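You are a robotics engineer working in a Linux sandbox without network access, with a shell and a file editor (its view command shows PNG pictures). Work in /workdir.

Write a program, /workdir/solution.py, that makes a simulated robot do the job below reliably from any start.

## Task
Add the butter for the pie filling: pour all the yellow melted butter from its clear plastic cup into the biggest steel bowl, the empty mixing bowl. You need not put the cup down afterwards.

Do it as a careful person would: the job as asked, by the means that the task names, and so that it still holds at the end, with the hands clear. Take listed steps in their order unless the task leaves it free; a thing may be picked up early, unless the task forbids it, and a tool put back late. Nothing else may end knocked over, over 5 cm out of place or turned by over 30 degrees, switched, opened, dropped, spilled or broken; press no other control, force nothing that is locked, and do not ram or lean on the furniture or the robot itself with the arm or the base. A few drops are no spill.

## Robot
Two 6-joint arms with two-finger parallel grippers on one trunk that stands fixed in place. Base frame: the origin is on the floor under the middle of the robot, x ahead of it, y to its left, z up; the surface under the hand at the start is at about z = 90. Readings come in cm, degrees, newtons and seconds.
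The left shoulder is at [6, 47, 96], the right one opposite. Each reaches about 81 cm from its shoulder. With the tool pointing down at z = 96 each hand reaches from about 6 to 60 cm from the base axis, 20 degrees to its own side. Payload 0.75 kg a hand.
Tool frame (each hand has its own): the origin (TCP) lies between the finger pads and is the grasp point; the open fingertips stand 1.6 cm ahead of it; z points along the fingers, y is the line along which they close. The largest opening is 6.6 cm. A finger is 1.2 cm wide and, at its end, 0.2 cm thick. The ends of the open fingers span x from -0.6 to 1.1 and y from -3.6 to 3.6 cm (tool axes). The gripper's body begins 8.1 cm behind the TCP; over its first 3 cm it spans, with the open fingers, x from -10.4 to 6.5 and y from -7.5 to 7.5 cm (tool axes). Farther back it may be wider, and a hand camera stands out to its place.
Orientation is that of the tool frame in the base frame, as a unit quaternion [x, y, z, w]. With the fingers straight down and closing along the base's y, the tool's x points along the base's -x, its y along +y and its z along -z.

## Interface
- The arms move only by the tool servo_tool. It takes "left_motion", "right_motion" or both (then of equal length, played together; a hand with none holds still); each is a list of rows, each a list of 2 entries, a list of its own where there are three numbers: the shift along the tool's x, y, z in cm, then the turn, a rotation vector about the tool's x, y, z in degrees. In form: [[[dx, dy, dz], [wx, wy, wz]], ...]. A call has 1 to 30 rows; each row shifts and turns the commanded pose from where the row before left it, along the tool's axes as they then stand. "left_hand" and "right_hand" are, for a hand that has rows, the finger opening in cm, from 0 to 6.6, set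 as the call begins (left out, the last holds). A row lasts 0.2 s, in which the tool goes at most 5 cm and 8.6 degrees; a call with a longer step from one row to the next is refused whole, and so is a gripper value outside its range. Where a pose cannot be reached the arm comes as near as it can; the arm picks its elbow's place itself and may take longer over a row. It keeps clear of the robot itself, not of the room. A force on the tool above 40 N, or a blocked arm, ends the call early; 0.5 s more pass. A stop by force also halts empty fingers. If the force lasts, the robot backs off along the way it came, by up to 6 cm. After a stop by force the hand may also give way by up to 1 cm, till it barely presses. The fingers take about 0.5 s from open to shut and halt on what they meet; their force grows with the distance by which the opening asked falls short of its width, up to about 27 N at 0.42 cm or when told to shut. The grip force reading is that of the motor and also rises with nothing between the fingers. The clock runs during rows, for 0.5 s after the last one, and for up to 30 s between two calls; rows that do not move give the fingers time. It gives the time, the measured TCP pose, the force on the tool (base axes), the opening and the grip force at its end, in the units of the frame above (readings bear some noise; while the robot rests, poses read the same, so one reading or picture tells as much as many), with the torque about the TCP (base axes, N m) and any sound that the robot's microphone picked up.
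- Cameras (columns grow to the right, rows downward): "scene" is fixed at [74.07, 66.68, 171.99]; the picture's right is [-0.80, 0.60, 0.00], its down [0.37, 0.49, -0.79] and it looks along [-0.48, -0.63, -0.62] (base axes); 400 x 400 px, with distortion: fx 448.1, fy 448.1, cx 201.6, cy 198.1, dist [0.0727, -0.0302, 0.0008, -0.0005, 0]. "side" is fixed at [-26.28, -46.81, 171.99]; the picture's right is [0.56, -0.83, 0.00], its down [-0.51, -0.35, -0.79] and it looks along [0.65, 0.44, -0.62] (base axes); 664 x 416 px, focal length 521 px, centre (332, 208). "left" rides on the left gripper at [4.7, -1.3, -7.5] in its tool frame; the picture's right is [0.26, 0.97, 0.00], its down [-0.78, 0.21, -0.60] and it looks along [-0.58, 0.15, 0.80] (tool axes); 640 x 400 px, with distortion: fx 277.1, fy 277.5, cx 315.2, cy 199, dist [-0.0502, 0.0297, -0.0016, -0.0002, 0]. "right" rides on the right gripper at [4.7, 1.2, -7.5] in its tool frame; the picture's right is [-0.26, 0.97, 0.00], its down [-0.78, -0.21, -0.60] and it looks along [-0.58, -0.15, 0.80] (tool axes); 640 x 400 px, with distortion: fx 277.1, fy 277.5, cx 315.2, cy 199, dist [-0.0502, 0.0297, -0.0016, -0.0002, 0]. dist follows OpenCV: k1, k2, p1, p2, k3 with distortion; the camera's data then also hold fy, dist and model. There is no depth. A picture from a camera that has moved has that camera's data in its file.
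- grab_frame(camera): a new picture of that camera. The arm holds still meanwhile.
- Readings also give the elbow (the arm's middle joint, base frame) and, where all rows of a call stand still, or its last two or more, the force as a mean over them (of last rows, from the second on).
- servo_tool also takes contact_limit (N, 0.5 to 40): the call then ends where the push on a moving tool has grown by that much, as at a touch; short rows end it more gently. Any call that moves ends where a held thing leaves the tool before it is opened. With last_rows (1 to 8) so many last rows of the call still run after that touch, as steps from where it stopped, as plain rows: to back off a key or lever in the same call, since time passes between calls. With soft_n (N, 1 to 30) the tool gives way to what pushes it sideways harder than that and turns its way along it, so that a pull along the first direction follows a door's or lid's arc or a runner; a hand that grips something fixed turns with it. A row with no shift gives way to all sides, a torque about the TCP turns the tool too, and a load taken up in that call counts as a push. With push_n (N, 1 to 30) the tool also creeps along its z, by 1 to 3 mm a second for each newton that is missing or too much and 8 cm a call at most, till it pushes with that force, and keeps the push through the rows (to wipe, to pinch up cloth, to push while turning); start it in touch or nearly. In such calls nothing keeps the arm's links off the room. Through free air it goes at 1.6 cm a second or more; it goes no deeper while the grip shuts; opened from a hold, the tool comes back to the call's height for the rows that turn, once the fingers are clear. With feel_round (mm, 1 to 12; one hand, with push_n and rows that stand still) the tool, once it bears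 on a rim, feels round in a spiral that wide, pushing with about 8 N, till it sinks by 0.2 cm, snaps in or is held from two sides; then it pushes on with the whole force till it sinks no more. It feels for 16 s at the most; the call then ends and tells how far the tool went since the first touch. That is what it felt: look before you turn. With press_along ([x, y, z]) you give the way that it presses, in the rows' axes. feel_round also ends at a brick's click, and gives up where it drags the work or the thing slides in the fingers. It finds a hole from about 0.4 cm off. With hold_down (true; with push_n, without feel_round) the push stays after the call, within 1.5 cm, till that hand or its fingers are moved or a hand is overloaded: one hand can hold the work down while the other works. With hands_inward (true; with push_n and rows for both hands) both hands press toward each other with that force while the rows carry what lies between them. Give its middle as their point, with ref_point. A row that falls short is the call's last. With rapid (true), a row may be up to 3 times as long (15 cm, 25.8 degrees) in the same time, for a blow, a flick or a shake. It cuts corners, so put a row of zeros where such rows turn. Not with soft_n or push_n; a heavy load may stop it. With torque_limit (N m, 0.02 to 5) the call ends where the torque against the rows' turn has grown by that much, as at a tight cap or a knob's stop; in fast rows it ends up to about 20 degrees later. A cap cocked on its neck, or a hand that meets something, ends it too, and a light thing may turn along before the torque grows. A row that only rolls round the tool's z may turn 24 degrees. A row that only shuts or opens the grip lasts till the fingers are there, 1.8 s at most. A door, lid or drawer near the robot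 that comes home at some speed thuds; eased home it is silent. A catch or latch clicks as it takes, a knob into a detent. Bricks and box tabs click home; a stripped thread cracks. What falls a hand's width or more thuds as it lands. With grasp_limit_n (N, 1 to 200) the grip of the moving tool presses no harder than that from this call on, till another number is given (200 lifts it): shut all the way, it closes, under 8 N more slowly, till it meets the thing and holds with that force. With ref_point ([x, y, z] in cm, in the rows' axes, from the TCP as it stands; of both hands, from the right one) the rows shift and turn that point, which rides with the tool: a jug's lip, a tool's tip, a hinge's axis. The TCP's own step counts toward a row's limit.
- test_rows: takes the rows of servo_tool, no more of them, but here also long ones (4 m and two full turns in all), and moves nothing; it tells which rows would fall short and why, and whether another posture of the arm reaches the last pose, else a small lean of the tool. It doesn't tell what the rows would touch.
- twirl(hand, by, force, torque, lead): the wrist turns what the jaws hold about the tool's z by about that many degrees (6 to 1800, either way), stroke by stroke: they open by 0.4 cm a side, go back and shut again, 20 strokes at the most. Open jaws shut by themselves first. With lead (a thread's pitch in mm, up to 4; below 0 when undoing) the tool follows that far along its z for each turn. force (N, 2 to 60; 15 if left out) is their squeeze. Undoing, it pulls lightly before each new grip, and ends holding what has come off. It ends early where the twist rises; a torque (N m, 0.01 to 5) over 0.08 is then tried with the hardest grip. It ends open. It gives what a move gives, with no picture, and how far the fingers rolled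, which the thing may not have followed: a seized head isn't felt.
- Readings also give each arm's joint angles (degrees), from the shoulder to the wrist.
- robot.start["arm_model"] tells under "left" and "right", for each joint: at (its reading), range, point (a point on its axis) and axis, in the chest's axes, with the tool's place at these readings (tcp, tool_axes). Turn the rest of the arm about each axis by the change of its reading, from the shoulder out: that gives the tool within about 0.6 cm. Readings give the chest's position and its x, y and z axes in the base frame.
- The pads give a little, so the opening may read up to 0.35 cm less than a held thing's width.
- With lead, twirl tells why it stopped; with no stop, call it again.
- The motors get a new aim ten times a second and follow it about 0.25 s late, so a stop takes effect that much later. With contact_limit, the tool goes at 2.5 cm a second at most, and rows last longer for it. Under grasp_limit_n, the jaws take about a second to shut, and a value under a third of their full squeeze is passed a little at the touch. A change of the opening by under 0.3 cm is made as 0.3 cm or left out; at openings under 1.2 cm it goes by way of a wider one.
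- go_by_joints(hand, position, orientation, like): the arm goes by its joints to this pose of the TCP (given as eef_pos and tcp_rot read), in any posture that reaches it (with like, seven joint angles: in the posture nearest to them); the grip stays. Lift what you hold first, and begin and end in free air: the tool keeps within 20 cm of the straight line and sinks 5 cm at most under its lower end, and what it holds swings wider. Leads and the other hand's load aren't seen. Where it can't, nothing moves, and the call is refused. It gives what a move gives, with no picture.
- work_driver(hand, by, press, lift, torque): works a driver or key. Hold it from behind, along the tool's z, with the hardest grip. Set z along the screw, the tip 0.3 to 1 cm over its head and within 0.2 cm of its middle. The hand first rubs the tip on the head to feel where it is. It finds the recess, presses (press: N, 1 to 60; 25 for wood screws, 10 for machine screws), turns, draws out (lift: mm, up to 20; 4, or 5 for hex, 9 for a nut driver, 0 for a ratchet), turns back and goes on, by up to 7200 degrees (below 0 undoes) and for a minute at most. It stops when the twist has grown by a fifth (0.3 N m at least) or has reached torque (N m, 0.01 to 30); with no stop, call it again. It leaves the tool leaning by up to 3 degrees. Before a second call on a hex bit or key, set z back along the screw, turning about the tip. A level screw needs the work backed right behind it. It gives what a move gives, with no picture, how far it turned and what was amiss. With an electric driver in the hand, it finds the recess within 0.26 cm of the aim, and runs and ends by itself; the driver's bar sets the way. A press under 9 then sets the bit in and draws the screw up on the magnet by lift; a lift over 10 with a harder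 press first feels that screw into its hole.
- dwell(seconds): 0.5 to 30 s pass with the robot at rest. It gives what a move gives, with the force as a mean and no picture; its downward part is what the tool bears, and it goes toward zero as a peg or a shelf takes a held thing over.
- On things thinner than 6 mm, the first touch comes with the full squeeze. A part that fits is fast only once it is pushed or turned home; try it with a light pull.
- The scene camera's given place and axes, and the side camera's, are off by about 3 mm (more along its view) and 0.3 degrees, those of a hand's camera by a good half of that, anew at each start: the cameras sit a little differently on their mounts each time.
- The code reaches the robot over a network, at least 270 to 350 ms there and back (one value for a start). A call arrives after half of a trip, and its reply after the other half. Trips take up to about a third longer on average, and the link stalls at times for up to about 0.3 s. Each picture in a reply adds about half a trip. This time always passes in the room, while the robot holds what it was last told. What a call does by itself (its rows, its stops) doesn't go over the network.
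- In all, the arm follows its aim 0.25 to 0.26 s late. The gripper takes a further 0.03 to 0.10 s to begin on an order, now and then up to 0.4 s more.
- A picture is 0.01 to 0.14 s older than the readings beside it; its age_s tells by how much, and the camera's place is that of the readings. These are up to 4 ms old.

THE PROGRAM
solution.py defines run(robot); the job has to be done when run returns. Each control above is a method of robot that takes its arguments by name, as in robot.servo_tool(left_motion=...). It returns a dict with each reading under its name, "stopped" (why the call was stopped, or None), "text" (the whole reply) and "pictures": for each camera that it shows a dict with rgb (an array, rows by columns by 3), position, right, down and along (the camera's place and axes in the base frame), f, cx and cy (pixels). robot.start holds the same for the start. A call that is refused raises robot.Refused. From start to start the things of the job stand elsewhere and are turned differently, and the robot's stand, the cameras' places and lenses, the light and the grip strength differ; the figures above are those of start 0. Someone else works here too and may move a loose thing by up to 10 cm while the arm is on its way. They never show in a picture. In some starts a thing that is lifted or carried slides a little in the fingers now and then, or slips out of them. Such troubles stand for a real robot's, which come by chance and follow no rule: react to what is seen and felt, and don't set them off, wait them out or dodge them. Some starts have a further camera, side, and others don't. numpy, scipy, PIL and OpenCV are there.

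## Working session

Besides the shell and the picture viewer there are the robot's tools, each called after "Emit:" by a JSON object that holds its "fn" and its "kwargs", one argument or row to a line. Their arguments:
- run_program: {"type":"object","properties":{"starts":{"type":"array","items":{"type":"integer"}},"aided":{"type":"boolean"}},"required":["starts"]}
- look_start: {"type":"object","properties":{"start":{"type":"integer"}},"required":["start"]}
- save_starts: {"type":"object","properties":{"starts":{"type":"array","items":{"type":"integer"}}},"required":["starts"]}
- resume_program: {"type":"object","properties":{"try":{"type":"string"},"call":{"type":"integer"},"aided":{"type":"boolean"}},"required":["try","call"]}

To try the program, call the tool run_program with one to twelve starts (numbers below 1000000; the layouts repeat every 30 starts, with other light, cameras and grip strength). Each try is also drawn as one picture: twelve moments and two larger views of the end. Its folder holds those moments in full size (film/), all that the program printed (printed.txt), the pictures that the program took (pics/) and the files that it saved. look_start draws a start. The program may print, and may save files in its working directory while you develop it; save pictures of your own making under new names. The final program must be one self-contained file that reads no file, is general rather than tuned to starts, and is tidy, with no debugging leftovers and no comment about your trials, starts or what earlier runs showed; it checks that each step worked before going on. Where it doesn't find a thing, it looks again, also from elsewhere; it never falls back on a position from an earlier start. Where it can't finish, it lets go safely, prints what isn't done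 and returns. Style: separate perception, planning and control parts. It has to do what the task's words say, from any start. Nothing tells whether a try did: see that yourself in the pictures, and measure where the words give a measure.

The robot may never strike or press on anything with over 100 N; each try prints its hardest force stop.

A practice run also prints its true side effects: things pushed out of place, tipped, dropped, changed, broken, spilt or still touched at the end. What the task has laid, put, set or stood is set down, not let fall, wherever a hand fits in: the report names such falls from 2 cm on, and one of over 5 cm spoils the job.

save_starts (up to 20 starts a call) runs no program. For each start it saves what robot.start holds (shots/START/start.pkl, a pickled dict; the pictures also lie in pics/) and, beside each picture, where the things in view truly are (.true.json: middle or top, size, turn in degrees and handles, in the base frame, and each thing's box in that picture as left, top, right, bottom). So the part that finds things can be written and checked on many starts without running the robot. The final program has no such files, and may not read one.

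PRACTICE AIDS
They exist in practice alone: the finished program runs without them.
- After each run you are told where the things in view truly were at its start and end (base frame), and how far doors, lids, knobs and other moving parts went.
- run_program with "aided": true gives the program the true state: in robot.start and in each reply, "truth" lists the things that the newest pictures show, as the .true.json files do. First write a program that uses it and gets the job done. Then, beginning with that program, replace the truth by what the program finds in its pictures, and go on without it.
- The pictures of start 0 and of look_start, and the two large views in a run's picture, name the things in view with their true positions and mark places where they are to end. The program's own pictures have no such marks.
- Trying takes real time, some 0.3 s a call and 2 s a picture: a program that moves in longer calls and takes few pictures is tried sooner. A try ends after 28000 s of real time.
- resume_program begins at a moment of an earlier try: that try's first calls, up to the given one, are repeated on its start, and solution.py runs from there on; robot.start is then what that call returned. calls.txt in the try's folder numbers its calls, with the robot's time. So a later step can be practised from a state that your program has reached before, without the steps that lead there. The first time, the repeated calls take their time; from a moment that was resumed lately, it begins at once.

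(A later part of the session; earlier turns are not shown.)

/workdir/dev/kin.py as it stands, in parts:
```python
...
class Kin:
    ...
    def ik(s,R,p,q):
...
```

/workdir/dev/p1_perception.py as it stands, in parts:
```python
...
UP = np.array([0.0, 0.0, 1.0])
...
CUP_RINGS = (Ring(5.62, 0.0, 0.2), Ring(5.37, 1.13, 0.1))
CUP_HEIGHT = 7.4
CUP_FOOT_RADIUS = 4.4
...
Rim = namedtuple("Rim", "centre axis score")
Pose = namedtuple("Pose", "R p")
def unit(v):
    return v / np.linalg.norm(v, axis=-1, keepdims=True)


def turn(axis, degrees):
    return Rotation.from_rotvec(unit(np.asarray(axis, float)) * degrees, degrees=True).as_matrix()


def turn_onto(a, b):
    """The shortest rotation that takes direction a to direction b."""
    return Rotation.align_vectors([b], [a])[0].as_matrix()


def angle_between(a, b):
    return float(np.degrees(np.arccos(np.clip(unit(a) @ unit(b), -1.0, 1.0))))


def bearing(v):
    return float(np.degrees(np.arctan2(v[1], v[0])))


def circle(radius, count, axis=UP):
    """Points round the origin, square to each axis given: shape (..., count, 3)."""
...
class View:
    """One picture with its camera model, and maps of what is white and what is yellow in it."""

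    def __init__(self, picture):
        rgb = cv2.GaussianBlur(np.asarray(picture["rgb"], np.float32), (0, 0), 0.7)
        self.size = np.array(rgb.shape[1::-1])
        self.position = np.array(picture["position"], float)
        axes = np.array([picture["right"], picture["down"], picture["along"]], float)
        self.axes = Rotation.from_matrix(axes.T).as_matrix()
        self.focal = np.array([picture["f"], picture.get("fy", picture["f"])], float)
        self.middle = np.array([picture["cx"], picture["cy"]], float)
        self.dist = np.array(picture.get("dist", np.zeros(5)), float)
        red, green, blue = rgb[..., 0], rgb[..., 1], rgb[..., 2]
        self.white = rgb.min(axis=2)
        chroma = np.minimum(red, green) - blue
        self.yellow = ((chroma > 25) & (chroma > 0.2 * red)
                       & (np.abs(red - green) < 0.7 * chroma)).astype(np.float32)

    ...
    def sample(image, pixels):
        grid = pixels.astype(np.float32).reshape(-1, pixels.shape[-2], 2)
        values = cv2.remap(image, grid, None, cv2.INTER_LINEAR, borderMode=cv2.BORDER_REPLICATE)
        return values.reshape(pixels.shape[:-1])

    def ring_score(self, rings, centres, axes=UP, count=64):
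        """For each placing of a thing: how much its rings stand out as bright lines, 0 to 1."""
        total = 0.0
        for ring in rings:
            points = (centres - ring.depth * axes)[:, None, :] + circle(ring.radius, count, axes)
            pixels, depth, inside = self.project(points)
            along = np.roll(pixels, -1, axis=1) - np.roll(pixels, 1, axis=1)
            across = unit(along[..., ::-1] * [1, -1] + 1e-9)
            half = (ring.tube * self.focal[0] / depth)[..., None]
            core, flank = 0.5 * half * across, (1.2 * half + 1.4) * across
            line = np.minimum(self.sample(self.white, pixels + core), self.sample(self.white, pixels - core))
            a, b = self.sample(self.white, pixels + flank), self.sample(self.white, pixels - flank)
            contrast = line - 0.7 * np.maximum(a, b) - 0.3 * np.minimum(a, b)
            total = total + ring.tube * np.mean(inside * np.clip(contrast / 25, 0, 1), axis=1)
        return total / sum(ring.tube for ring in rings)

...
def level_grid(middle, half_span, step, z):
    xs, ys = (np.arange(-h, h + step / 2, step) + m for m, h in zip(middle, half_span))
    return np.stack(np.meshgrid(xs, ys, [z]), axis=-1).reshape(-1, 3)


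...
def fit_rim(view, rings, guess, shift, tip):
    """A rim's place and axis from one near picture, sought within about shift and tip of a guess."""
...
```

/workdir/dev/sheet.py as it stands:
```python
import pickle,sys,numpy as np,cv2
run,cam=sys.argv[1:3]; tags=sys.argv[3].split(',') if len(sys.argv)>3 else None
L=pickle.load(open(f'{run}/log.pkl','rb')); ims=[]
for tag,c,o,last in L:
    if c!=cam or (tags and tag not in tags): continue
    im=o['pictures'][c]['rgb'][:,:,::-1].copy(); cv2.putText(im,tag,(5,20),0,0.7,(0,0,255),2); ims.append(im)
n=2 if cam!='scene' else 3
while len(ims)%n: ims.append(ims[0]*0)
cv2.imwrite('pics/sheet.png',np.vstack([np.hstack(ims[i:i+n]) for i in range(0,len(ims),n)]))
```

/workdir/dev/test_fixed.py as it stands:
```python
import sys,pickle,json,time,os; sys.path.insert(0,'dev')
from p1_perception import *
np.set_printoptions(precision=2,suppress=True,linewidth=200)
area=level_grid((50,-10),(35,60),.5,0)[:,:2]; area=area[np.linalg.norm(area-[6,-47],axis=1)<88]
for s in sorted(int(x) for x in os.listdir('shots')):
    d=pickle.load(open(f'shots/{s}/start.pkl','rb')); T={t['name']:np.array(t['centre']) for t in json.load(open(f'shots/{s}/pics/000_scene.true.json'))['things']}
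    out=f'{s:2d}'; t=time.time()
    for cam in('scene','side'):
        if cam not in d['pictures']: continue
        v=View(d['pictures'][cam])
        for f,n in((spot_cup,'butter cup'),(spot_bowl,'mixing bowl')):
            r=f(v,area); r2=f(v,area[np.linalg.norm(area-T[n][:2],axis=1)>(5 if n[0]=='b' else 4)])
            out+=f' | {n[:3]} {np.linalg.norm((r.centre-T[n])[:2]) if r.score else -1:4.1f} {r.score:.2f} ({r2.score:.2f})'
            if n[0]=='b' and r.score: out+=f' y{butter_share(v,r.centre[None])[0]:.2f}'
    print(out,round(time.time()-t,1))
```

```bash
cd /workdir; cat > dev/exp2.py <<'E'

import pickle
np.set_printoptions(precision=2,suppress=True,linewidth=200)
LOG=[]
def hand_R(heading,alpha,lean=0):
    return turn(UP,heading)@turn([1,0,0],lean)@turn([0,1,0],-alpha)@np.diag([-1.,1,-1])
class Arm:
    def __init__(s,robot):
        s.r=robot; s.last=robot.start; s.R,s.p=s.pose()
    def pose(s):
        return Pose(Rotation.from_quat(s.last['right_tcp_rot']).as_matrix(),np.array(s.last['right_eef_pos']))
    def play(s,poses,tag='',**kw):
        for i in range(0,len(poses),30):
            rows=[]
            for R,p in poses[i:i+30]:
                rows.append([(s.R.T@(p-s.p)).tolist(),Rotation.from_matrix(s.R.T@R).as_rotvec(degrees=True).tolist()]); s.R,s.p=R,p
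            s.last=s.r.servo_tool(right_motion=rows,**kw)
            R,p=s.pose(); l=s.last
            print(tag,'t',l['t'],'err',p-s.p,Rotation.from_matrix(R@s.R.T).as_rotvec(degrees=True),'w',l['right_grip_width'],l['right_gripper_force'],'F',l['right_contact_force'],l['stopped'] or '')
    def go(s,R,p,v=12,w=30,tag='',**kw):
        rv=Rotation.from_matrix(R@s.R.T).as_rotvec()
        n=int(np.ceil(max(np.linalg.norm(p-s.p)/v,np.degrees(np.linalg.norm(rv))/w,.3)*1.57/.2))
        u=(1-np.cos(np.pi*np.arange(1,n+1)/n))/2
        s.play([(Rotation.from_rotvec(rv*k).as_matrix()@s.R,s.p+(p-s.p)*k) for k in u],tag,**kw)
    def goc(s,R,p,**kw):
        r=s.pose(); s.go(R@r.R.T@s.R,p+s.p-r.p,**kw)
    def snap(s,tag,cams=('right',)):
        for c in cams:
            o=s.r.grab_frame(camera=c); LOG.append((tag,c,o,s.last))
        for t in o.get('truth',[]):
            if t['name']=='butter cup': print('      truth',tag,t['centre'],t['yaw'],t['tilt']); s.truth=np.array(t['centre'])
        pickle.dump(LOG,open('log.pkl','wb'))
        return View(o['pictures'][c])
def run(robot):
    a=Arm(robot); sh=np.array([6,-47.,0]); a.snap('s',('scene',))
    for k,(al,lean,depth,ahead) in enumerate([(30,8,1.5,.5),(20,8,1.8,.3),(38,8,1.4,.8),(30,8,2.1,.7)]):
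        print('=====',al,lean,depth,ahead)
        c=np.r_[a.truth[:2],97.4]; h=bearing(c-sh)-8
        Rn=hand_R(h,al,lean); off=turn(UP,h)@[ahead,-5.15,-depth]; E=np.eye(3)
        a.go(Rn,c+off-9*Rn[:,2],tag='look1',right_hand=5.,grasp_limit_n=200)
        rim=Rim(c,UP,0)
        for back in (4.5,1.0,0):
            if back>0:
                v=a.snap(f'{k}look{back}'); rim=fit_rim(v,CUP_RINGS,rim,2,6); r=a.pose(); E=turn_onto(rim.axis,UP); c=r.p+E@(rim.centre-r.p); print('   fit',rim,c)
            a.goc(E.T@Rn,c+off-back*Rn[:,2],v=5,tag=f'back{back}')
        print('   miss',a.pose().p-c-off)
        v=a.snap(f'{k}in'); rim=fit_rim(v,CUP_RINGS,rim,1.2,4); r=a.pose(); print('   in',rim.score,r.R.T@(rim.centre-r.p),r.R.T@rim.axis,'want',Rn.T@-off,Rn.T@UP)
        p0=a.p
        a.play([(a.R,a.p)]*7,'soft',right_hand=0.,grasp_limit_n=5)
        a.play([(a.R,a.p)]*4,'hard',right_hand=0.,grasp_limit_n=200); a.snap(f'{k}shut')
        a.go(a.R,p0+6*UP,v=4,tag='lift'); v=a.snap(f'{k}lift',('scene','side','right')); r2=a.pose()
        rim=fit_rim(v,CUP_RINGS,Rim(r2.p+r2.R@Rn.T@-off,r2.R@Rn.T@UP,0),1.5,12); print('   held',rim.score,r2.R.T@(rim.centre-r2.p),r2.R.T@rim.axis,'tilt',E@rim.axis,angle_between(E@rim.axis,UP),'middle',r2.p+E@(rim.centre-3.6*rim.axis-r2.p))
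        a.go(a.R,p0,v=4,tag='down')
        a.play([(a.R,a.p)]*4,'open',right_hand=3.)
        a.go(a.R,p0-9*Rn[:,2],v=6,tag='out'); a.snap('s',('scene',))
E
cat dev/p1_perception.py dev/exp2.py > solution.py
```

```text
(no output)
```

Emit:
{"fn": "run_program", "kwargs": {
  "starts": [1],
  "aided": true
}}

```text
start 1: the program ran to its end; ended at 130 s after 73 calls; force stops 0; side effects: none; picture: runs/003_start1/film.png
truly, at the start (base frame, cm): butter cup middle [39.9, -29.6, 93.8], turned 175.0 degrees; mixing bowl middle [38.1, 4.9, 95.5], turned 76.0 degrees
truly, at the end (base frame, cm): butter cup middle [41.8, -30.6, 93.8], turned 170.0 degrees; mixing bowl middle [38.1, 4.9, 95.5], turned 76.0 degrees; sugar cup middle [74.0, -60.2, 93.8], turned -90.0 degrees; non-slip mat middle [78.6, -21.5, 90.1], turned -89.0 degrees
 [-0.12  0.01 -0.02] [-0.1  -0.03  0.25] w 0.62 5.8 F [-1.9, -0.4, 3.3] 
hard t 83.8 err [-0.11  0.01 -0.02] [-0.1  -0.03  0.25] w 0.62 5.8 F [-1.3, -0.3, 2.8] 
      truth 2shut [41.6, -30.4, 93.9] 169.0 1
lift t 87.5 err [-0.02 -0.03 -1.4 ] [-0.51  1.5   0.25] w 0.62 5.9 F [2.2, 0.4, -10.7] 
      truth 2lift [41.7, -30.3, 98.7] 169.0 2
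   held 0.27102386951446533 [ 0.13  4.93 -0.75] [-0.59  0.14 -0.8 ] tilt [-0.  0.  1.] 0.17257354595765942 middle [ 41.93 -30.41  98.21]
down t 92.8 err [0.03 0.03 0.33] [-0.07 -0.66  0.41] w 0.62 5.5 F [0.7, 0.6, 6.1] 
open t 94.7 err [ 0.02 -0.01  0.14] [-0.06 -0.27  0.23] w 3.01 0.1 F [-2.2, 0.2, 3.3] 
out t 98.0 err [-0.05  0.07 -0.98] [-0.35  1.16  0.24] w 3.01 0.0 F [3.0, 1.9, -8.9] 
      truth s [41.7, -30.3, 93.8] 169.0 0
===== 30 8 2.1 0.7
look1 t 100.0 err [-0.16 -0.18 -0.14] [-0.02 -0.16 -0.29] w 5.01 0.1 F [-10.5, -3.2, -6.7] 
      truth 3look4.5 [41.7, -30.3, 93.8] 169.0 0
   fit Rim(centre=array([ 41.58, -30.46,  97.54]), axis=array([ 0.07, -0.06,  1.  ]), score=0.40194451808929443) [ 41.95 -30.81  97.24]
back4.5 t 103.3 err [-0.33  0.02 -0.12] [-0.41  0.12  0.42] w 5.01 0.2 F [-11.9, -0.7, -2.9] 
      truth 3look1.0 [41.7, -30.3, 93.8] 169.0 0
   fit Rim(centre=array([ 41.8 , -30.36,  97.63]), axis=array([ 0.07, -0.06,  1.  ]), score=0.37625426054000854) [ 41.91 -30.46  97.23]
back1.0 t 106.2 err [ 0.13 -0.15  0.3 ] [-0.21 -0.4  -0.04] w 5.01 0.0 F [0.0, -1.0, 6.0] 
back0 t 107.7 err [ 0.16 -0.07  0.36] [-0.15 -0.55  0.01] w 5.01 0.1 F [2.2, -1.3, 5.8] 
   miss [0.03 0.08 0.06]
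      truth 3in [41.7, -30.3, 93.8] 169.0 0
   in 0.3089377284049988 [ 0.08  5.51 -1.47] [-0.49  0.16 -0.86] want [-0.08  5.39 -1.53] [-0.5   0.14 -0.86]
soft t 113.6 err [0.03 0.05 0.16] [-0.05 -0.43  0.05] w 0.62 5.0 F [-1.4, -1.0, 5.5] 
hard t 115.3 err [0.04 0.04 0.16] [-0.05 -0.43  0.05] w 0.62 5.2 F [-0.9, -1.1, 5.6] 
      truth 3shut [41.8, -30.7, 94.0] 170.0 2
lift t 119.1 err [-0.04  0.   -1.37] [-0.66  1.54  0.08] w 0.62 5.2 F [0.8, -0.1, -9.8] 
      truth 3lift [41.7, -30.7, 98.6] 170.0 3
   held 0.27911290526390076 [-0.15  4.89 -1.89] [-0.48  0.14 -0.86] tilt [0.02 0.01 1.  ] 1.2337401527507037 middle [ 41.8  -30.87  98.27]
down t 124.4 err [0.06 0.03 0.27] [-0.12 -0.53 -0.1 ] w 0.62 4.7 F [1.5, 0.3, 6.6] 
open t 126.3 err [0.06 0.02 0.24] [-0.12 -0.53 -0.1 ] w 3.01 0.0 F [1.6, 0.5, 5.9] 
out t 129.6 err [ 0.01  0.13 -1.2 ] [-0.4   1.33  0.11] w 3.01 0.0 F [2.3, 1.4, -10.4] 
      truth s [41.8, -30.6, 93.8] 170.0 0
```

```bash
cd /workdir; head -78 runs/003_start1/printed.txt | grep -v "truth .look\|^down\|^open\|^out\|^look1\|^back" | sed 's/array//g; s/Rim(centre=//' | cut -c1-200; python3 dev/sheet.py runs/003_start1 right 0look4.5,0look1.0,0in,0lift,2in,2lift
```

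```text
      truth s [39.9, -29.6, 93.8] 175.0 0
===== 30 8 1.5 0.5
   fit ([ 40.73, -29.36,  96.29]), axis=([ 0.03, -0.06,  1.  ]), score=0.39004820585250854) [ 40.95 -29.81  95.95]
   fit ([ 40.32, -29.48,  97.1 ]), axis=([ 0.03, -0.  ,  1.  ]), score=0.33614566922187805) [ 40.36 -29.48  97.06]
   miss [0.03 0.01 0.05]
      truth 0in [39.9, -29.6, 93.8] 175.0 0
   in 0.3359527289867401 [ 0.19  5.2  -1.5 ] [-0.52  0.09 -0.85] want [ 0.05  5.31 -0.92] [-0.5   0.14 -0.86]
soft t 17.7 err [-0.16 -0.07  0.  ] [-0.24  0.1   0.24] w 0.55 5.5 F [-6.6, -1.5, 0.9] 
hard t 19.4 err [-0.14 -0.07  0.01] [-0.24  0.1   0.24] w 0.55 5.4 F [-6.6, -1.9, 0.9] 
      truth 0shut [40.5, -29.6, 93.8] 170.0 0
lift t 23.2 err [-0.09 -0.03 -1.33] [-0.68  1.73  0.08] w 0.55 5.4 F [1.8, 1.4, -10.1] 
      truth 0lift [40.5, -29.6, 98.5] 171.0 2
   held 0.2762097418308258 [-0.14  4.9  -1.03] [-0.46  0.14 -0.87] tilt [-0.01 -0.    1.  ] 0.46006839219289936 middle [ 40.84 -29.67  98.32]
      truth s [40.9, -29.6, 93.8] 171.0 0
===== 20 8 1.8 0.3
   fit ([ 41.74, -29.44,  96.01]), axis=([-0.01, -0.06,  1.  ]), score=0.37254515290260315) [ 41.68 -29.94  95.57]
   fit ([ 41.53, -29.45,  96.94]), axis=([ 0.02, -0.02,  1.  ]), score=0.3193759322166443) [ 41.56 -29.49  96.78]
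   miss [-0.31 -0.1  -0.32]
      truth 1in [40.9, -29.6, 93.8] 171.0 0
   in 0.3226774334907532 [-0.24  5.42 -2.11] [-0.35  0.12 -0.93] want [-0.08  5.35 -1.1 ] [-0.34  0.14 -0.93]
soft t 49.5 err [-0.03 -0.06  0.09] [-0.11 -0.14  0.24] w 0.48 7.0 F [-0.9, -2.5, 3.6] 
hard t 51.2 err [-0.02 -0.07  0.08] [-0.22 -0.15  0.22] w 0.41 33.0 F [-9.8, -3.5, 1.0] 
      truth 1shut [41.2, -29.9, 93.8] 170.0 0
lift t 55.0 err [-0.15 -0.06 -1.44] [-0.76  2.01  0.15] w 0.41 33.0 F [2.1, 0.0, -9.7] 
      truth 1lift [41.1, -29.9, 98.4] 170.0 2
   held 0.25787976384162903 [-0.68  4.79 -1.88] [-0.32  0.11 -0.94] tilt [ 0.03 -0.02  1.  ] 2.2932808416200023 middle [ 41.8  -29.93  98.21]
      truth s [41.3, -29.9, 93.8] 170.0 0
===== 38 8 1.4 0.8
   fit ([ 41.66, -29.77,  96.69]), axis=([ 0.02, -0.03,  1.  ]), score=0.43544071912765503) [ 41.78 -29.95  96.54]
   fit ([ 41.1 , -30.03,  97.6 ]), axis=([ 0.07, -0.05,  1.  ]), score=0.3982442617416382) [ 41.24 -30.13  97.28]
   miss [-0.01 -0.06 -0.02]
      truth 2in [41.3, -29.9, 93.8] 170.0 0
   in 0.275109201669693 [ 0.18  5.53 -0.74] [-0.6   0.17 -0.78] want [ 0.22  5.29 -1.02] [-0.61  0.14 -0.78]
soft t 82.1 err [-0.12  0.01 -0.02] [-0.1  -0.03  0.25] w 0.62 5.8 F [-1.9, -0.4, 3.3] 
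hard t 83.8 err [-0.11  0.01 -0.02] [-0.1  -0.03  0.25] w 0.62 5.8 F [-1.3, -0.3, 2.8] 
      truth 2shut [41.6, -30.4, 93.9] 169.0 1
lift t 87.5 err [-0.02 -0.03 -1.4 ] [-0.51  1.5   0.25] w 0.62 5.9 F [2.2, 0.4, -10.7] 
      truth 2lift [41.7, -30.3, 98.7] 169.0 2
   held 0.27102386951446533 [ 0.13  4.93 -0.75] [-0.59  0.14 -0.8 ] tilt [-0.  0.  1.] 0.17257354595765942 middle [ 41.93 -30.41  98.21]
      truth s [41.7, -30.3, 93.8] 169.0 0
===== 30 8 2.1 0.7
   fit ([ 41.58, -30.46,  97.54]), axis=([ 0.07, -0.06,  1.  ]), score=0.40194451808929443) [ 41.95 -30.81  97.24]
   fit ([ 41.8 , -30.36,  97.63]), axis=([ 0.07, -0.06,  1.  ]), score=0.37625426054000854) [ 41.91 -30.46  97.23]
   miss [0.03 0.08 0.06]
      truth 3in [41.7, -30.3, 93.8] 169.0 0
```

View /workdir/pics/sheet.png

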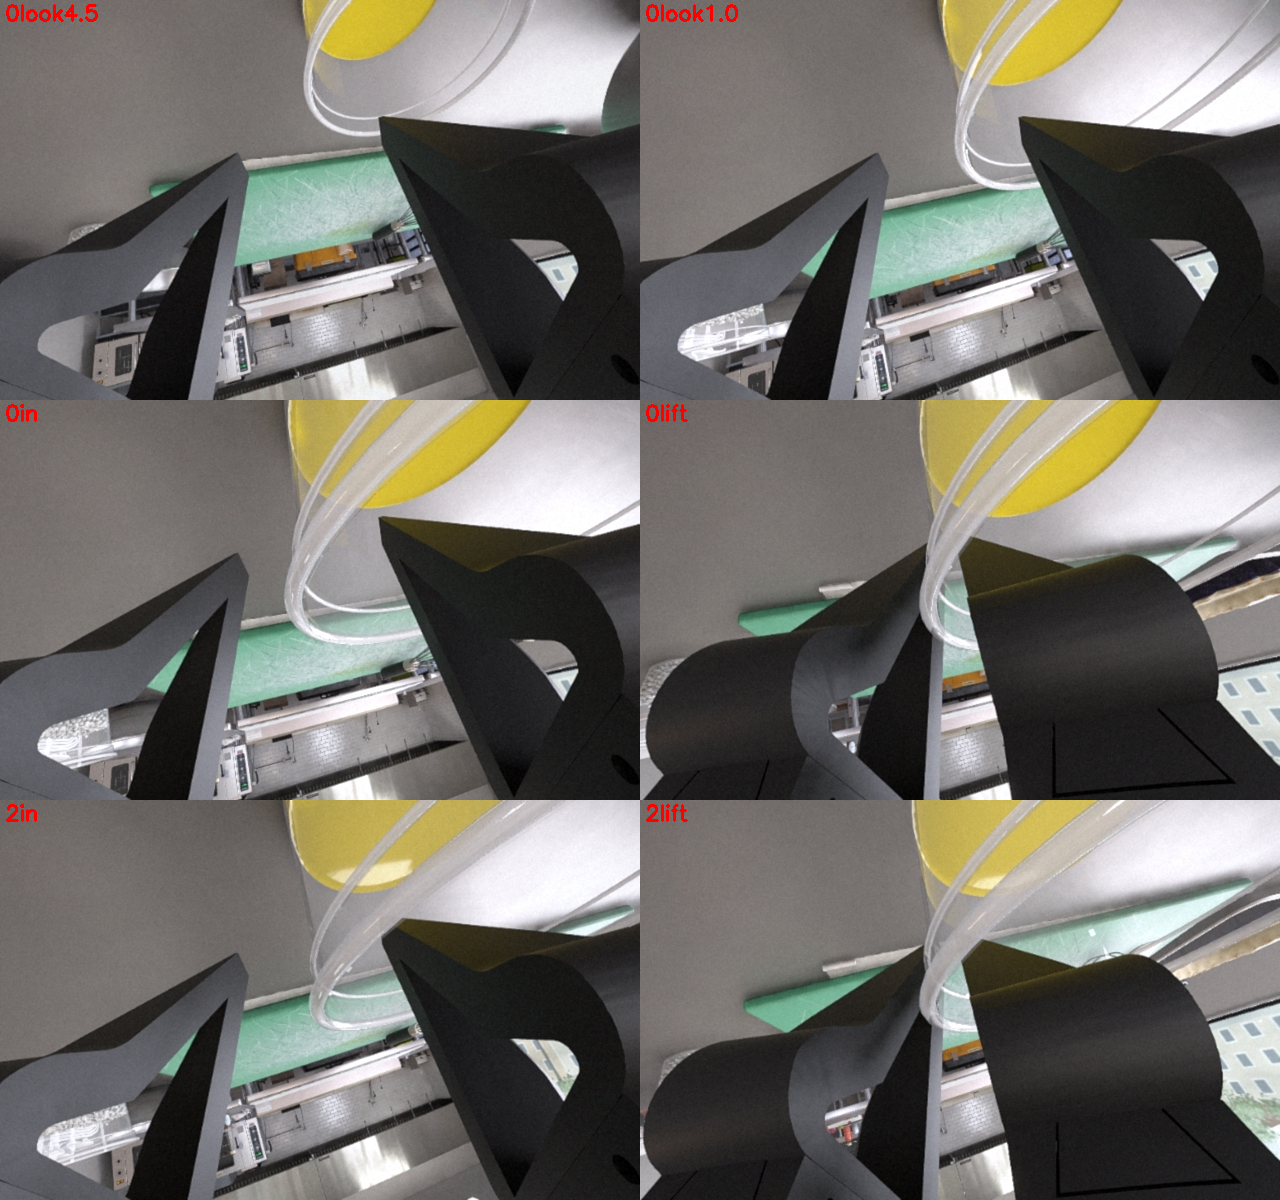

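```bash
cd /workdir; python3 - <<'E'
s=open('dev/p1_perception.py').read()
old=s[s.index("            line = np.minimum(self.sample"):s.index("        return total / sum")]
new='''            edges = np.array([self.sample(self.white, pixels + side * core)
                              - self.sample(self.white, pixels + side * flank) for side in (1, -1)])
            bright, dark = np.clip(edges / 25, 0, 1), np.clip(-edges / 25, 0, 1)
            line = np.sqrt(bright[0] * bright[1]) + self.dark_weight * np.sqrt(dark[0] * dark[1])
            total = total + ring.tube * np.mean(inside * line, axis=1)
'''
s=s.replace(old,new).replace("    def __init__(self, picture):\n","    def __init__(self, picture, dark_weight=0.0):\n        self.dark_weight = dark_weight\n")
open('dev/p1_perception.py','w').write(s)
E
cat > dev/p2_planning.py <<'E'


# --------------------------------------------------------------------------- planning

SLANT = 35.0        # the fingers' lean from plumb, along the wall that they pinch
WALL_FLARE = 8.0    # the wall's own outward lean, which the pads must match
PINCH = np.array([0.6, -5.05, -1.7])    # the grasp point from the rim's middle: ahead, left, up
FLOW_TILT = 38.0    # the butter stays in the cup up to about this tilt
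EMPTY_TILT = 120.0
CLEARANCE = 2.5     # what moves over the bowl keeps this far above its rim
GRIPPER_BODY = np.array([[x, y, z] for x in (-10.4, 6.5) for y in (-7.5, 7.5) for z in (-8.1, -11.1)])


class Reach:
    """How far the arm gets, from the robot's own description of it."""

    def __init__(self, start, hand):
        model = start["arm_model"][hand]
        shoulder, elbow, wrist = (np.array(model["point"][i], float) for i in (1, 3, 5))
        self.shoulder = np.array(start["chest position"]) + shoulder @ np.array(start["chest axes"])
        self.arm = 0.98 * (np.linalg.norm(elbow - shoulder) + np.linalg.norm(wrist - elbow))
        self.hand = float(np.linalg.norm(np.array(model["tcp"]) - wrist))

    def heading(self, point):
        return bearing(point - self.shoulder)

    def limit(self, pose):
        """The pose, drawn back level toward the shoulder as far as it lies out of reach."""
        wrist = pose.p - self.hand * pose.R[:, 2] - self.shoulder
        room = np.sqrt(max(self.arm ** 2 - wrist[2] ** 2, 0.0))
        excess = max(np.linalg.norm(wrist[:2]) - room, 0.0)
        return Pose(pose.R, pose.p - excess * unit(wrist * [1, 1, 0]))

    def area(self):
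        """The places (x, y) on the table that are worth searching."""
        places = level_grid((50, -10), (35, 65), 0.5, 0)[:, :2]
        return places[np.linalg.norm(places - self.shoulder[:2], axis=1) < self.arm + self.hand + 8]


def hand_axes(heading, slant, flare=0.0):
    """Fingers down, slanted toward the heading, with the hand leaning to its right by flare."""
    return turn(UP, heading) @ turn([1, 0, 0], flare) @ turn([0, 1, 0], -slant) @ np.diag([-1.0, 1.0, -1.0])


def pinch_pose(reach, centre, back=0.0):
    """The hand astride the right wall of the cup whose rim has this middle, or drawn back from there."""
    heading = reach.heading(centre) - 8
    R = hand_axes(heading, SLANT, WALL_FLARE)
    return Pose(R, centre + turn(UP, heading) @ PINCH - back * R[:, 2])


def look_pose(reach, centre):
    """The hand where its camera sees the cup's whole rim past the open fingers."""
    R = pinch_pose(reach, centre).R
    return Pose(R, centre - 12.5 * R[:, 2])


def planned_hold():
    """The cup's rim in the tool frame, where the pinch is meant to have it."""
    R = hand_axes(0, SLANT, WALL_FLARE)
    return Rim(R.T @ -PINCH, R.T @ UP, 0.0)


def in_base(pose, hold):
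    return Rim(pose.p + pose.R @ hold.centre, pose.R @ hold.axis, hold.score)


def in_tool(pose, rim):
    return Rim(pose.R.T @ (rim.centre - pose.p), pose.R.T @ rim.axis, rim.score)


class Pour:
    """The hand's pose for each tilt of the held cup, with the cup's lip over the bowl."""

    def __init__(self, reach, hold, bowl, lip_angle, swing):
        self.reach, self.bowl = reach, bowl
        ahead = unit(UP - hold.axis[2] * hold.axis)
        cup_axes = np.column_stack([ahead, np.cross(hold.axis, ahead), hold.axis])
        heading = reach.heading(bowl) + swing
        self.upright = turn(UP, heading) @ cup_axes.T
        self.way = turn(UP, heading + lip_angle)[:, 0]
        self.lip = hold.centre + CUP_RINGS[0].radius * self.upright.T @ self.way
        self.aim = bowl - 1.5 * self.way
        self.outline = np.vstack([
            hold.centre + circle(CUP_RINGS[0].radius + CUP_RINGS[0].tube, 24, hold.axis),
            hold.centre - CUP_HEIGHT * hold.axis + circle(CUP_FOOT_RADIUS, 24, hold.axis),
            GRIPPER_BODY,
            circle(5.0, 12) - reach.hand * UP])

    def pose(self, tilt):
        R = turn(np.cross(UP, self.way), tilt) @ self.upright
        p = self.aim - R @ self.lip
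        p[2] = self.bowl[2] + CLEARANCE - np.min(self.outline @ R[2])
        return Pose(R, p)

    def miss(self, pose):
        """How far from the bowl's middle the butter falls from this pose."""
        return float(np.linalg.norm((pose.p + pose.R @ self.lip - self.aim)[:2]))
E
cat > dev/test_plan.py <<'E'
import sys,pickle; sys.path.insert(0,'dev')
exec(open('dev/p1_perception.py').read()+open('dev/p2_planning.py').read())
from kin import Kin
np.set_printoptions(precision=0,suppress=True,linewidth=200)
st=pickle.load(open('shots/0/start.pkl','rb')); k=Kin(st,'right'); reach=Reach(st,'right')
for D in (50,58,68,78):
  bowl=np.r_[reach.shoulder[:2]+D*np.array([np.cos(1.),np.sin(1.)]),100.7]
  for lip,sw in((90,10),(105,5),(120,0),(135,-5),(120,10)):
    P=Pour(reach,planned_hold(),bowl,lip,sw); q=np.array([50,20,60,0,50,0.]); Q=[];M=[];Z=[];es=0
    for th in range(0,121,5):
        ps=P.pose(th); c=reach.limit(Pose(ps.R,ps.p+2.5*UP)); q,e=k.ik(c.R,c.p,q); Q.append(q); M.append(P.miss(c)); Z.append((ps.p+ps.R@P.lip)[2]); es=max(es,e)
    Q=np.array(Q); print(D,lip,sw,'miss0,40,50,60',np.array(M)[[0,8,10,12]],'z45,60,90,120',np.array(Z)[[9,12,18,24]],'min|j6|',abs(Q[:,4]).min().round(),'j4min',Q[:,2].min().round(),'end',Q[-1],'maxstep',abs(np.diff(Q,axis=0)).max().round(),'err',round(es,1))
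E
python3 dev/test_plan.py; python3 dev/test_fixed.py | awk '{print $1,$5,$6,$11,$12,$16,$17,$22,$23}' | column -c 200
```

```text
50 90 10 miss0,40,50,60 [0. 0. 0. 0.] z45,60,90,120 [108. 106. 103. 106.] min|j6| 49.0 j4min 69.0 end [  79.   11.  107. -125.   79.   33.] maxstep 8.0 err 0.0
50 105 5 miss0,40,50,60 [0. 0. 0. 0.] z45,60,90,120 [108. 106. 104. 108.] min|j6| 37.0 j4min 68.0 end [  73.    5.  116. -143.   76.   58.] maxstep 11.0 err 0.0
50 120 0 miss0,40,50,60 [0. 0. 0. 0.] z45,60,90,120 [108. 106. 106. 111.] min|j6| 28.0 j4min 68.0 end [  66.    3.  120. -160.   78.   86.] maxstep 14.0 err 0.0
50 135 -5 miss0,40,50,60 [0. 0. 0. 0.] z45,60,90,120 [108. 106. 108. 113.] min|j6| 22.0 j4min 67.0 end [  59.    5.  119. -172.   84.  112.] maxstep 19.0 err 0.0
50 120 10 miss0,40,50,60 [0. 0. 0. 0.] z45,60,90,120 [108. 106. 106. 111.] min|j6| 15.0 j4min 60.0 end [  60.    1.  122. -172.   75.   99.] maxstep 27.0 err 0.0
58 90 10 miss0,40,50,60 [0. 0. 0. 0.] z45,60,90,120 [108. 106. 103. 106.] min|j6| 52.0 j4min 34.0 end [  75.   24.   87. -125.   72.   29.] maxstep 8.0 err 0.0
58 105 5 miss0,40,50,60 [0. 0. 0. 0.] z45,60,90,120 [108. 106. 104. 108.] min|j6| 39.0 j4min 34.0 end [  70.   18.   98. -144.   70.   57.] maxstep 10.0 err 0.0
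58 120 0 miss0,40,50,60 [0. 0. 0. 0.] z45,60,90,120 [108. 106. 106. 111.] min|j6| 30.0 j4min 34.0 end [  64.   16.  102. -161.   72.   85.] maxstep 14.0 err 0.0
58 135 -5 miss0,40,50,60 [1. 0. 0. 0.] z45,60,90,120 [108. 106. 108. 113.] min|j6| 24.0 j4min 34.0 end [  59.   18.  100. -172.   78.  112.] maxstep 18.0 err 0.0
58 120 10 miss0,40,50,60 [3. 0. 0. 0.] z45,60,90,120 [108. 106. 106. 111.] min|j6| 17.0 j4min 34.0 end [  60.   14.  104. -172.   70.   99.] maxstep 26.0 err 0.0
68 90 10 miss0,40,50,60 [10.  7.  5.  3.] z45,60,90,120 [108. 106. 103. 106.] min|j6| 56.0 j4min 34.0 end [  72.   44.   51. -121.   61.   17.] maxstep 7.0 err 0.0
68 105 5 miss0,40,50,60 [10.  4.  2.  0.] z45,60,90,120 [108. 106. 104. 108.] min|j6| 42.0 j4min 34.0 end [  68.   36.   67. -142.   59.   51.] maxstep 11.0 err 0.0
68 120 0 miss0,40,50,60 [10.  2.  0.  0.] z45,60,90,120 [108. 106. 106. 111.] min|j6| 32.0 j4min 34.0 end [  63.   34.   72. -160.   61.   83.] maxstep 14.0 err 0.0
68 135 -5 miss0,40,50,60 [11.  1.  0.  0.] z45,60,90,120 [108. 106. 108. 113.] min|j6| 26.0 j4min 34.0 end [  58.   36.   69. -172.   66.  110.] maxstep 19.0 err 0.0
68 120 10 miss0,40,50,60 [13.  3.  0.  0.] z45,60,90,120 [108. 106. 106. 111.] min|j6| 19.0 j4min 34.0 end [  59.   32.   75. -172.   59.   97.] maxstep 24.0 err 0.0
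78 90 10 miss0,40,50,60 [19. 17. 15. 13.] z45,60,90,120 [108. 106. 103. 106.] min|j6| 54.0 j4min 34.0 end [  70.   54.   34. -118.   55.   10.] maxstep 6.0 err 0.0
78 105 5 miss0,40,50,60 [20. 14. 12. 10.] z45,60,90,120 [108. 106. 104. 108.] min|j6| 42.0 j4min 34.0 end [  66.   54.   34. -135.   46.   40.] maxstep 8.0 err 0.0
78 120 0 miss0,40,50,60 [20. 12. 10.  7.] z45,60,90,120 [108. 106. 106. 111.] min|j6| 33.0 j4min 34.0 end [  62.   54.   34. -156.   45.   76.] maxstep 10.0 err 0.0
78 135 -5 miss0,40,50,60 [20. 11.  8.  6.] z45,60,90,120 [108. 106. 108. 113.] min|j6| 27.0 j4min 34.0 end [  58.   55.   34. -171.   50.  108.] maxstep 13.0 err 0.0
78 120 10 miss0,40,50,60 [22. 13. 10.  8.] z45,60,90,120 [108. 106. 106. 111.] min|j6| 20.0 j4min 34.0 end [  59.   54.   34. -169.   41.   94.] maxstep 15.0 err 0.0bash: column: command not found
```

```bash
cd /workdir; python3 - <<'E'
s=open('dev/p2_planning.py').read()
s=s.replace("def __init__(self, reach, hold, bowl, lip_angle, swing):","def __init__(self, reach, hold, bowl):").replace("heading = reach.heading(bowl) + swing","heading = reach.heading(bowl)").replace("heading + lip_angle","heading + LIP_ANGLE")
s=s.replace("FLOW_TILT = ","LIP_ANGLE = 115.0   # where on the rim the butter leaves, to the left of the hand's heading\nFLOW_TILT = ")
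open('dev/p2_planning.py','w').write(s)
E
cat > dev/p3_control.py <<'E'


# --------------------------------------------------------------------------- control

ROW_TIME = 0.2
MAX_ROWS = 30
OPEN = 6.6
GRIP_FORCE = 22.0


class Halted(Exception):
    """A move ended before its last row."""


class Unfinished(Exception):
    """The job cannot be carried on."""


def eased(seconds):
    """Shares of a move, one for each row, that start and end gently."""
    count = max(2, int(np.ceil(seconds / ROW_TIME)))
    return (1 - np.cos(np.pi * np.arange(1, count + 1) / count)) / 2


class Arm:
    """The right arm. Its joints are soft, so the pose it is told and the pose it reads differ."""

    def __init__(self, robot):
        self.robot = robot
        self._read(robot.start)
        self.told = self.pose

    def _read(self, reply):
        self.pose = Pose(Rotation.from_quat(reply["right_tcp_rot"]).as_matrix(),
                         np.array(reply["right_eef_pos"], float))
        self.opening = float(reply["right_grip_width"])
        self.squeeze = float(reply["right_gripper_force"])

    @property
    def lag(self):
        return self.told.p - self.pose.p

    def follow(self, poses, **options):
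        for first in range(0, len(poses), MAX_ROWS):
            rows, last = [], self.told
            for pose in poses[first:first + MAX_ROWS]:
                rows.append([(last.R.T @ (pose.p - last.p)).tolist(),
                             Rotation.from_matrix(last.R.T @ pose.R).as_rotvec(degrees=True).tolist()])
                last = pose
            reply = self.robot.servo_tool(right_motion=rows, **options)
            self._read(reply)
            self.told = self.pose if reply["stopped"] else last
            if reply["stopped"]:
                raise Halted(reply["stopped"])

    def move(self, goal, speed=12.0, turn_rate=30.0, **options):
        """Tell the tool along a straight line to the goal, at these mean rates."""
        start = self.told
        spin = Rotation.from_matrix(goal.R @ start.R.T).as_rotvec(degrees=True)
        seconds = max(np.linalg.norm(goal.p - start.p) / speed, np.linalg.norm(spin) / turn_rate, 0.6)
        self.follow([Pose(Rotation.from_rotvec(k * spin, degrees=True).as_matrix() @ start.R,
                          start.p + k * (goal.p - start.p)) for k in eased(seconds)], **options)

    def arrive(self, goal, speed=4.0, **options):
        """Move so that the tool reads the goal, allowing for how it now trails what it is told."""
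        self.move(Pose(goal.R @ self.pose.R.T @ self.told.R, goal.p + self.lag), speed, **options)

    def shift(self, by, speed=5.0):
        self.move(Pose(self.told.R, self.told.p + by), speed)

    def grip(self, opening, seconds=0.8, **options):
        self.follow([self.told] * round(seconds / ROW_TIME), right_hand=opening, **options)

    def rest(self, seconds):
        self._read(self.robot.dwell(seconds=seconds))


class Eyes:
    """Takes pictures and turns them into places."""

    def __init__(self, robot, area):
        self.robot, self.area = robot, area
        self.fixed = [name for name in ("scene", "side") if name in robot.start["pictures"]]

    def view(self, camera):
        return View(self.robot.grab_frame(camera=camera)["pictures"][camera], 0.8 if camera == "right" else 0.0)

    def fixed_views(self):
        return [self.view(camera) for camera in self.fixed]

    def locate(self, spot, views, near=None, within=13.0):
        """Where the views agree that a thing's rim is, or None."""
        area = self.area if near is None else self.area[np.linalg.norm(self.area - near[:2], axis=1) < within]
        rims = sorted((spot(view, area) for view in views), key=lambda rim: -rim.score)
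        note("spot", spot.__name__, [(r.centre, round(r.score, 2)) for r in rims])
        rims = [rim for rim in rims if rim.score > 0.33]
        if not rims:
            return None
        rims = [rim for rim in rims if np.linalg.norm(rim.centre - rims[0].centre) < 3]
        return np.average([rim.centre for rim in rims], axis=0, weights=[rim.score for rim in rims])


# --------------------------------------------------------------------------- the job

class Job:
    def __init__(self, robot):
        self.reach = Reach(robot.start, "right")
        self.arm = Arm(robot)
        self.eyes = Eyes(robot, self.reach.area())
        self.home = self.arm.pose
        self.cup = self.bowl = self.hold = self.pinched_at = None

    def do(self):
        views = self.eyes.fixed_views()
        self.cup = self.eyes.locate(spot_cup, views)
        self.bowl = self.eyes.locate(spot_bowl, views)
        for _ in range(4):
            if self.straddle_wall():
                break
            self.cup = self.eyes.locate(spot_cup, self.eyes.fixed_views())
        else:
            raise Unfinished("no grasp")
        self.pick_up()
        self.pour()
        self.put_back()

    def see_cup(self, guess, shift, tip):
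        """The standing cup by the hand camera: its rim as seen, its middle, and the hand's true lean."""
        rim = fit_rim(self.eyes.view("right"), CUP_RINGS, guess, shift, tip)
        lean = turn_onto(rim.axis, UP)
        tcp = self.arm.pose.p
        centre = tcp + lean @ (rim.centre - tcp)
        note("see", rim, centre)
        return rim, centre, lean

    def straddle_wall(self):
        arm = self.arm
        arm.move(look_pose(self.reach, self.cup), right_hand=OPEN)
        rim, centre, lean = self.see_cup(Rim(self.cup, UP, 0), 3.0, 7.0)
        if rim.score < 0.3:
            return False
        goal = pinch_pose(self.reach, centre, 5.5)
        arm.arrive(Pose(lean.T @ goal.R, goal.p), 6.0)
        rim, centre, lean = self.see_cup(Rim(arm.pose.p + lean.T @ (centre - arm.pose.p), rim.axis, 0), 1.5, 2.5)
        if rim.score < 0.2:
            arm.move(look_pose(self.reach, self.cup))
            return False
        for back in (1.2, 0.0):
            goal = pinch_pose(self.reach, centre, back)
            arm.arrive(Pose(lean.T @ goal.R, goal.p), right_hand=4.0)
        rim, centre, lean = self.see_cup(in_base(arm.pose, planned_hold()), 1.5, 2.5)
        note("off", in_tool(arm.pose, rim).centre - planned_hold().centre)
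        self.cup = centre
        return True

    def check_hold(self):
        rim = fit_rim(self.eyes.view("right"), CUP_RINGS, in_base(self.arm.pose, self.hold), 1.5, 10.0)
        self.hold = in_tool(self.arm.pose, rim)
        note("hold", self.hold, angle_between(self.hold.axis, planned_hold().axis))

    def pick_up(self):
        arm = self.arm
        arm.grip(2.0)
        arm.grip(0.0, 1.6, grasp_limit_n=GRIP_FORCE)
        self.pinched_at = arm.told
        self.hold = planned_hold()
        arm.shift(4.5 * UP, 3.0)
        self.check_hold()

    def tilt(self, pour, start, end, seconds, least_lift=0.0):
        arm = self.arm
        before = arm.told.p - pour.pose(start).p
        after = max(arm.lag[2], least_lift) * UP
        poses = []
        for k in eased(seconds):
            pose = pour.pose(start + k * (end - start))
            poses.append(self.reach.limit(Pose(pose.R, pose.p + before + k * (after - before))))
        arm.follow(poses)
        note("tilt", end, "miss", pour.miss(arm.pose), "dz", arm.pose.p[2] - pour.pose(end).p[2])

    def refind_bowl(self):
        bowl = self.eyes.locate(spot_bowl, self.eyes.fixed_views(), self.bowl)
        if bowl is not None and np.linalg.norm(bowl - self.bowl) > 1.5:
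            self.bowl = bowl

    def pour(self):
        arm = self.arm
        self.refind_bowl()
        pour = Pour(self.reach, self.hold, self.bowl)
        over = pour.pose(0)
        over = self.reach.limit(Pose(over.R, over.p + 2.5 * UP))
        arm.shift((over.p[2] - arm.told.p[2]) * UP, 6.0)
        self.lifted = arm.told
        arm.move(over, 9.0, 20.0)
        self.check_hold()
        self.refind_bowl()
        pour = Pour(self.reach, self.hold, self.bowl)
        over = pour.pose(0)
        arm.move(self.reach.limit(Pose(over.R, over.p + 2.5 * UP)), 6.0, 15.0)
        self.tilt(pour, 0, FLOW_TILT, 3.0, 3.0)
        self.check_hold()
        self.refind_bowl()
        self.tilt(pour, FLOW_TILT, 85, 6.0)
        self.check_hold()
        self.tilt(pour, 85, EMPTY_TILT, 3.0)
        self.check_hold()
        arm.rest(3.0)
        self.check_hold()
        self.tilt(pour, EMPTY_TILT, 0, 5.0, 4.0)
        arm.move(Pose(self.lifted.R, self.lifted.p + 1.5 * UP))
        self.check_hold()
        self.refind_bowl()

    def put_back(self):
        arm = self.arm
        arm.move(self.pinched_at, 5.0)
        arm.grip(3.5)
        arm.shift(-10 * arm.told.R[:, 2])
        self.refind_bowl()


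def run(robot):
    Job(robot).do()
E
cat > dev/p4_log.py <<'E'


# ---- development logger
import pickle as _pickle
np.set_printoptions(precision=2, suppress=True, linewidth=220)
_LOG = []
def note(*a):
    print("     ", *[str(x).replace("array", "").replace("np.float64", "") if not isinstance(x, float) else round(x, 2) for x in a])
class _Proxy:
    def __init__(s, r):
        s._r = r; s.start = r.start; s.Refused = r.Refused; s.last = r.start; s.n = 0; s.seen = None
    def __getattr__(s, name):
        def call(**kw):
            o = getattr(s._r, name)(**kw); s.n += 1
            if name == "grab_frame":
                _LOG.append((str(s.n), kw["camera"], o, s.last))
                T = {t["name"]: t for t in o.get("truth", [])}
                txt = " ".join(f"{n[:4]} {T[n]['centre']} y{T[n]['yaw']} t{T[n]['tilt']}" for n in ("butter cup", "mixing bowl") if n in T)
                print(s.n, kw["camera"], txt if txt != s.seen else ""); s.seen = txt
            elif "right_eef_pos" in o:
                s.last = o
                print(s.n, name[:5], len(kw.get("right_motion", [])), "t", o["t"], o["right_eef_pos"], "w", o["right_grip_width"], o["right_gripper_force"], "F", o["right_contact_force"], o["stopped"] or "",
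                      [l for l in o["text"].split("\n") if not l.startswith(("left", "right", "chest", "t:"))] or "")
            return o
        return call
_run = run
def run(robot):
    try:
        _run(_Proxy(robot))
    finally:
        _pickle.dump(_LOG, open("log.pkl", "wb"))
E
cat dev/p1_perception.py dev/p2_planning.py dev/p3_control.py dev/p4_log.py > solution.py; python3 -c "import solution"
```

```text
(no output)
```

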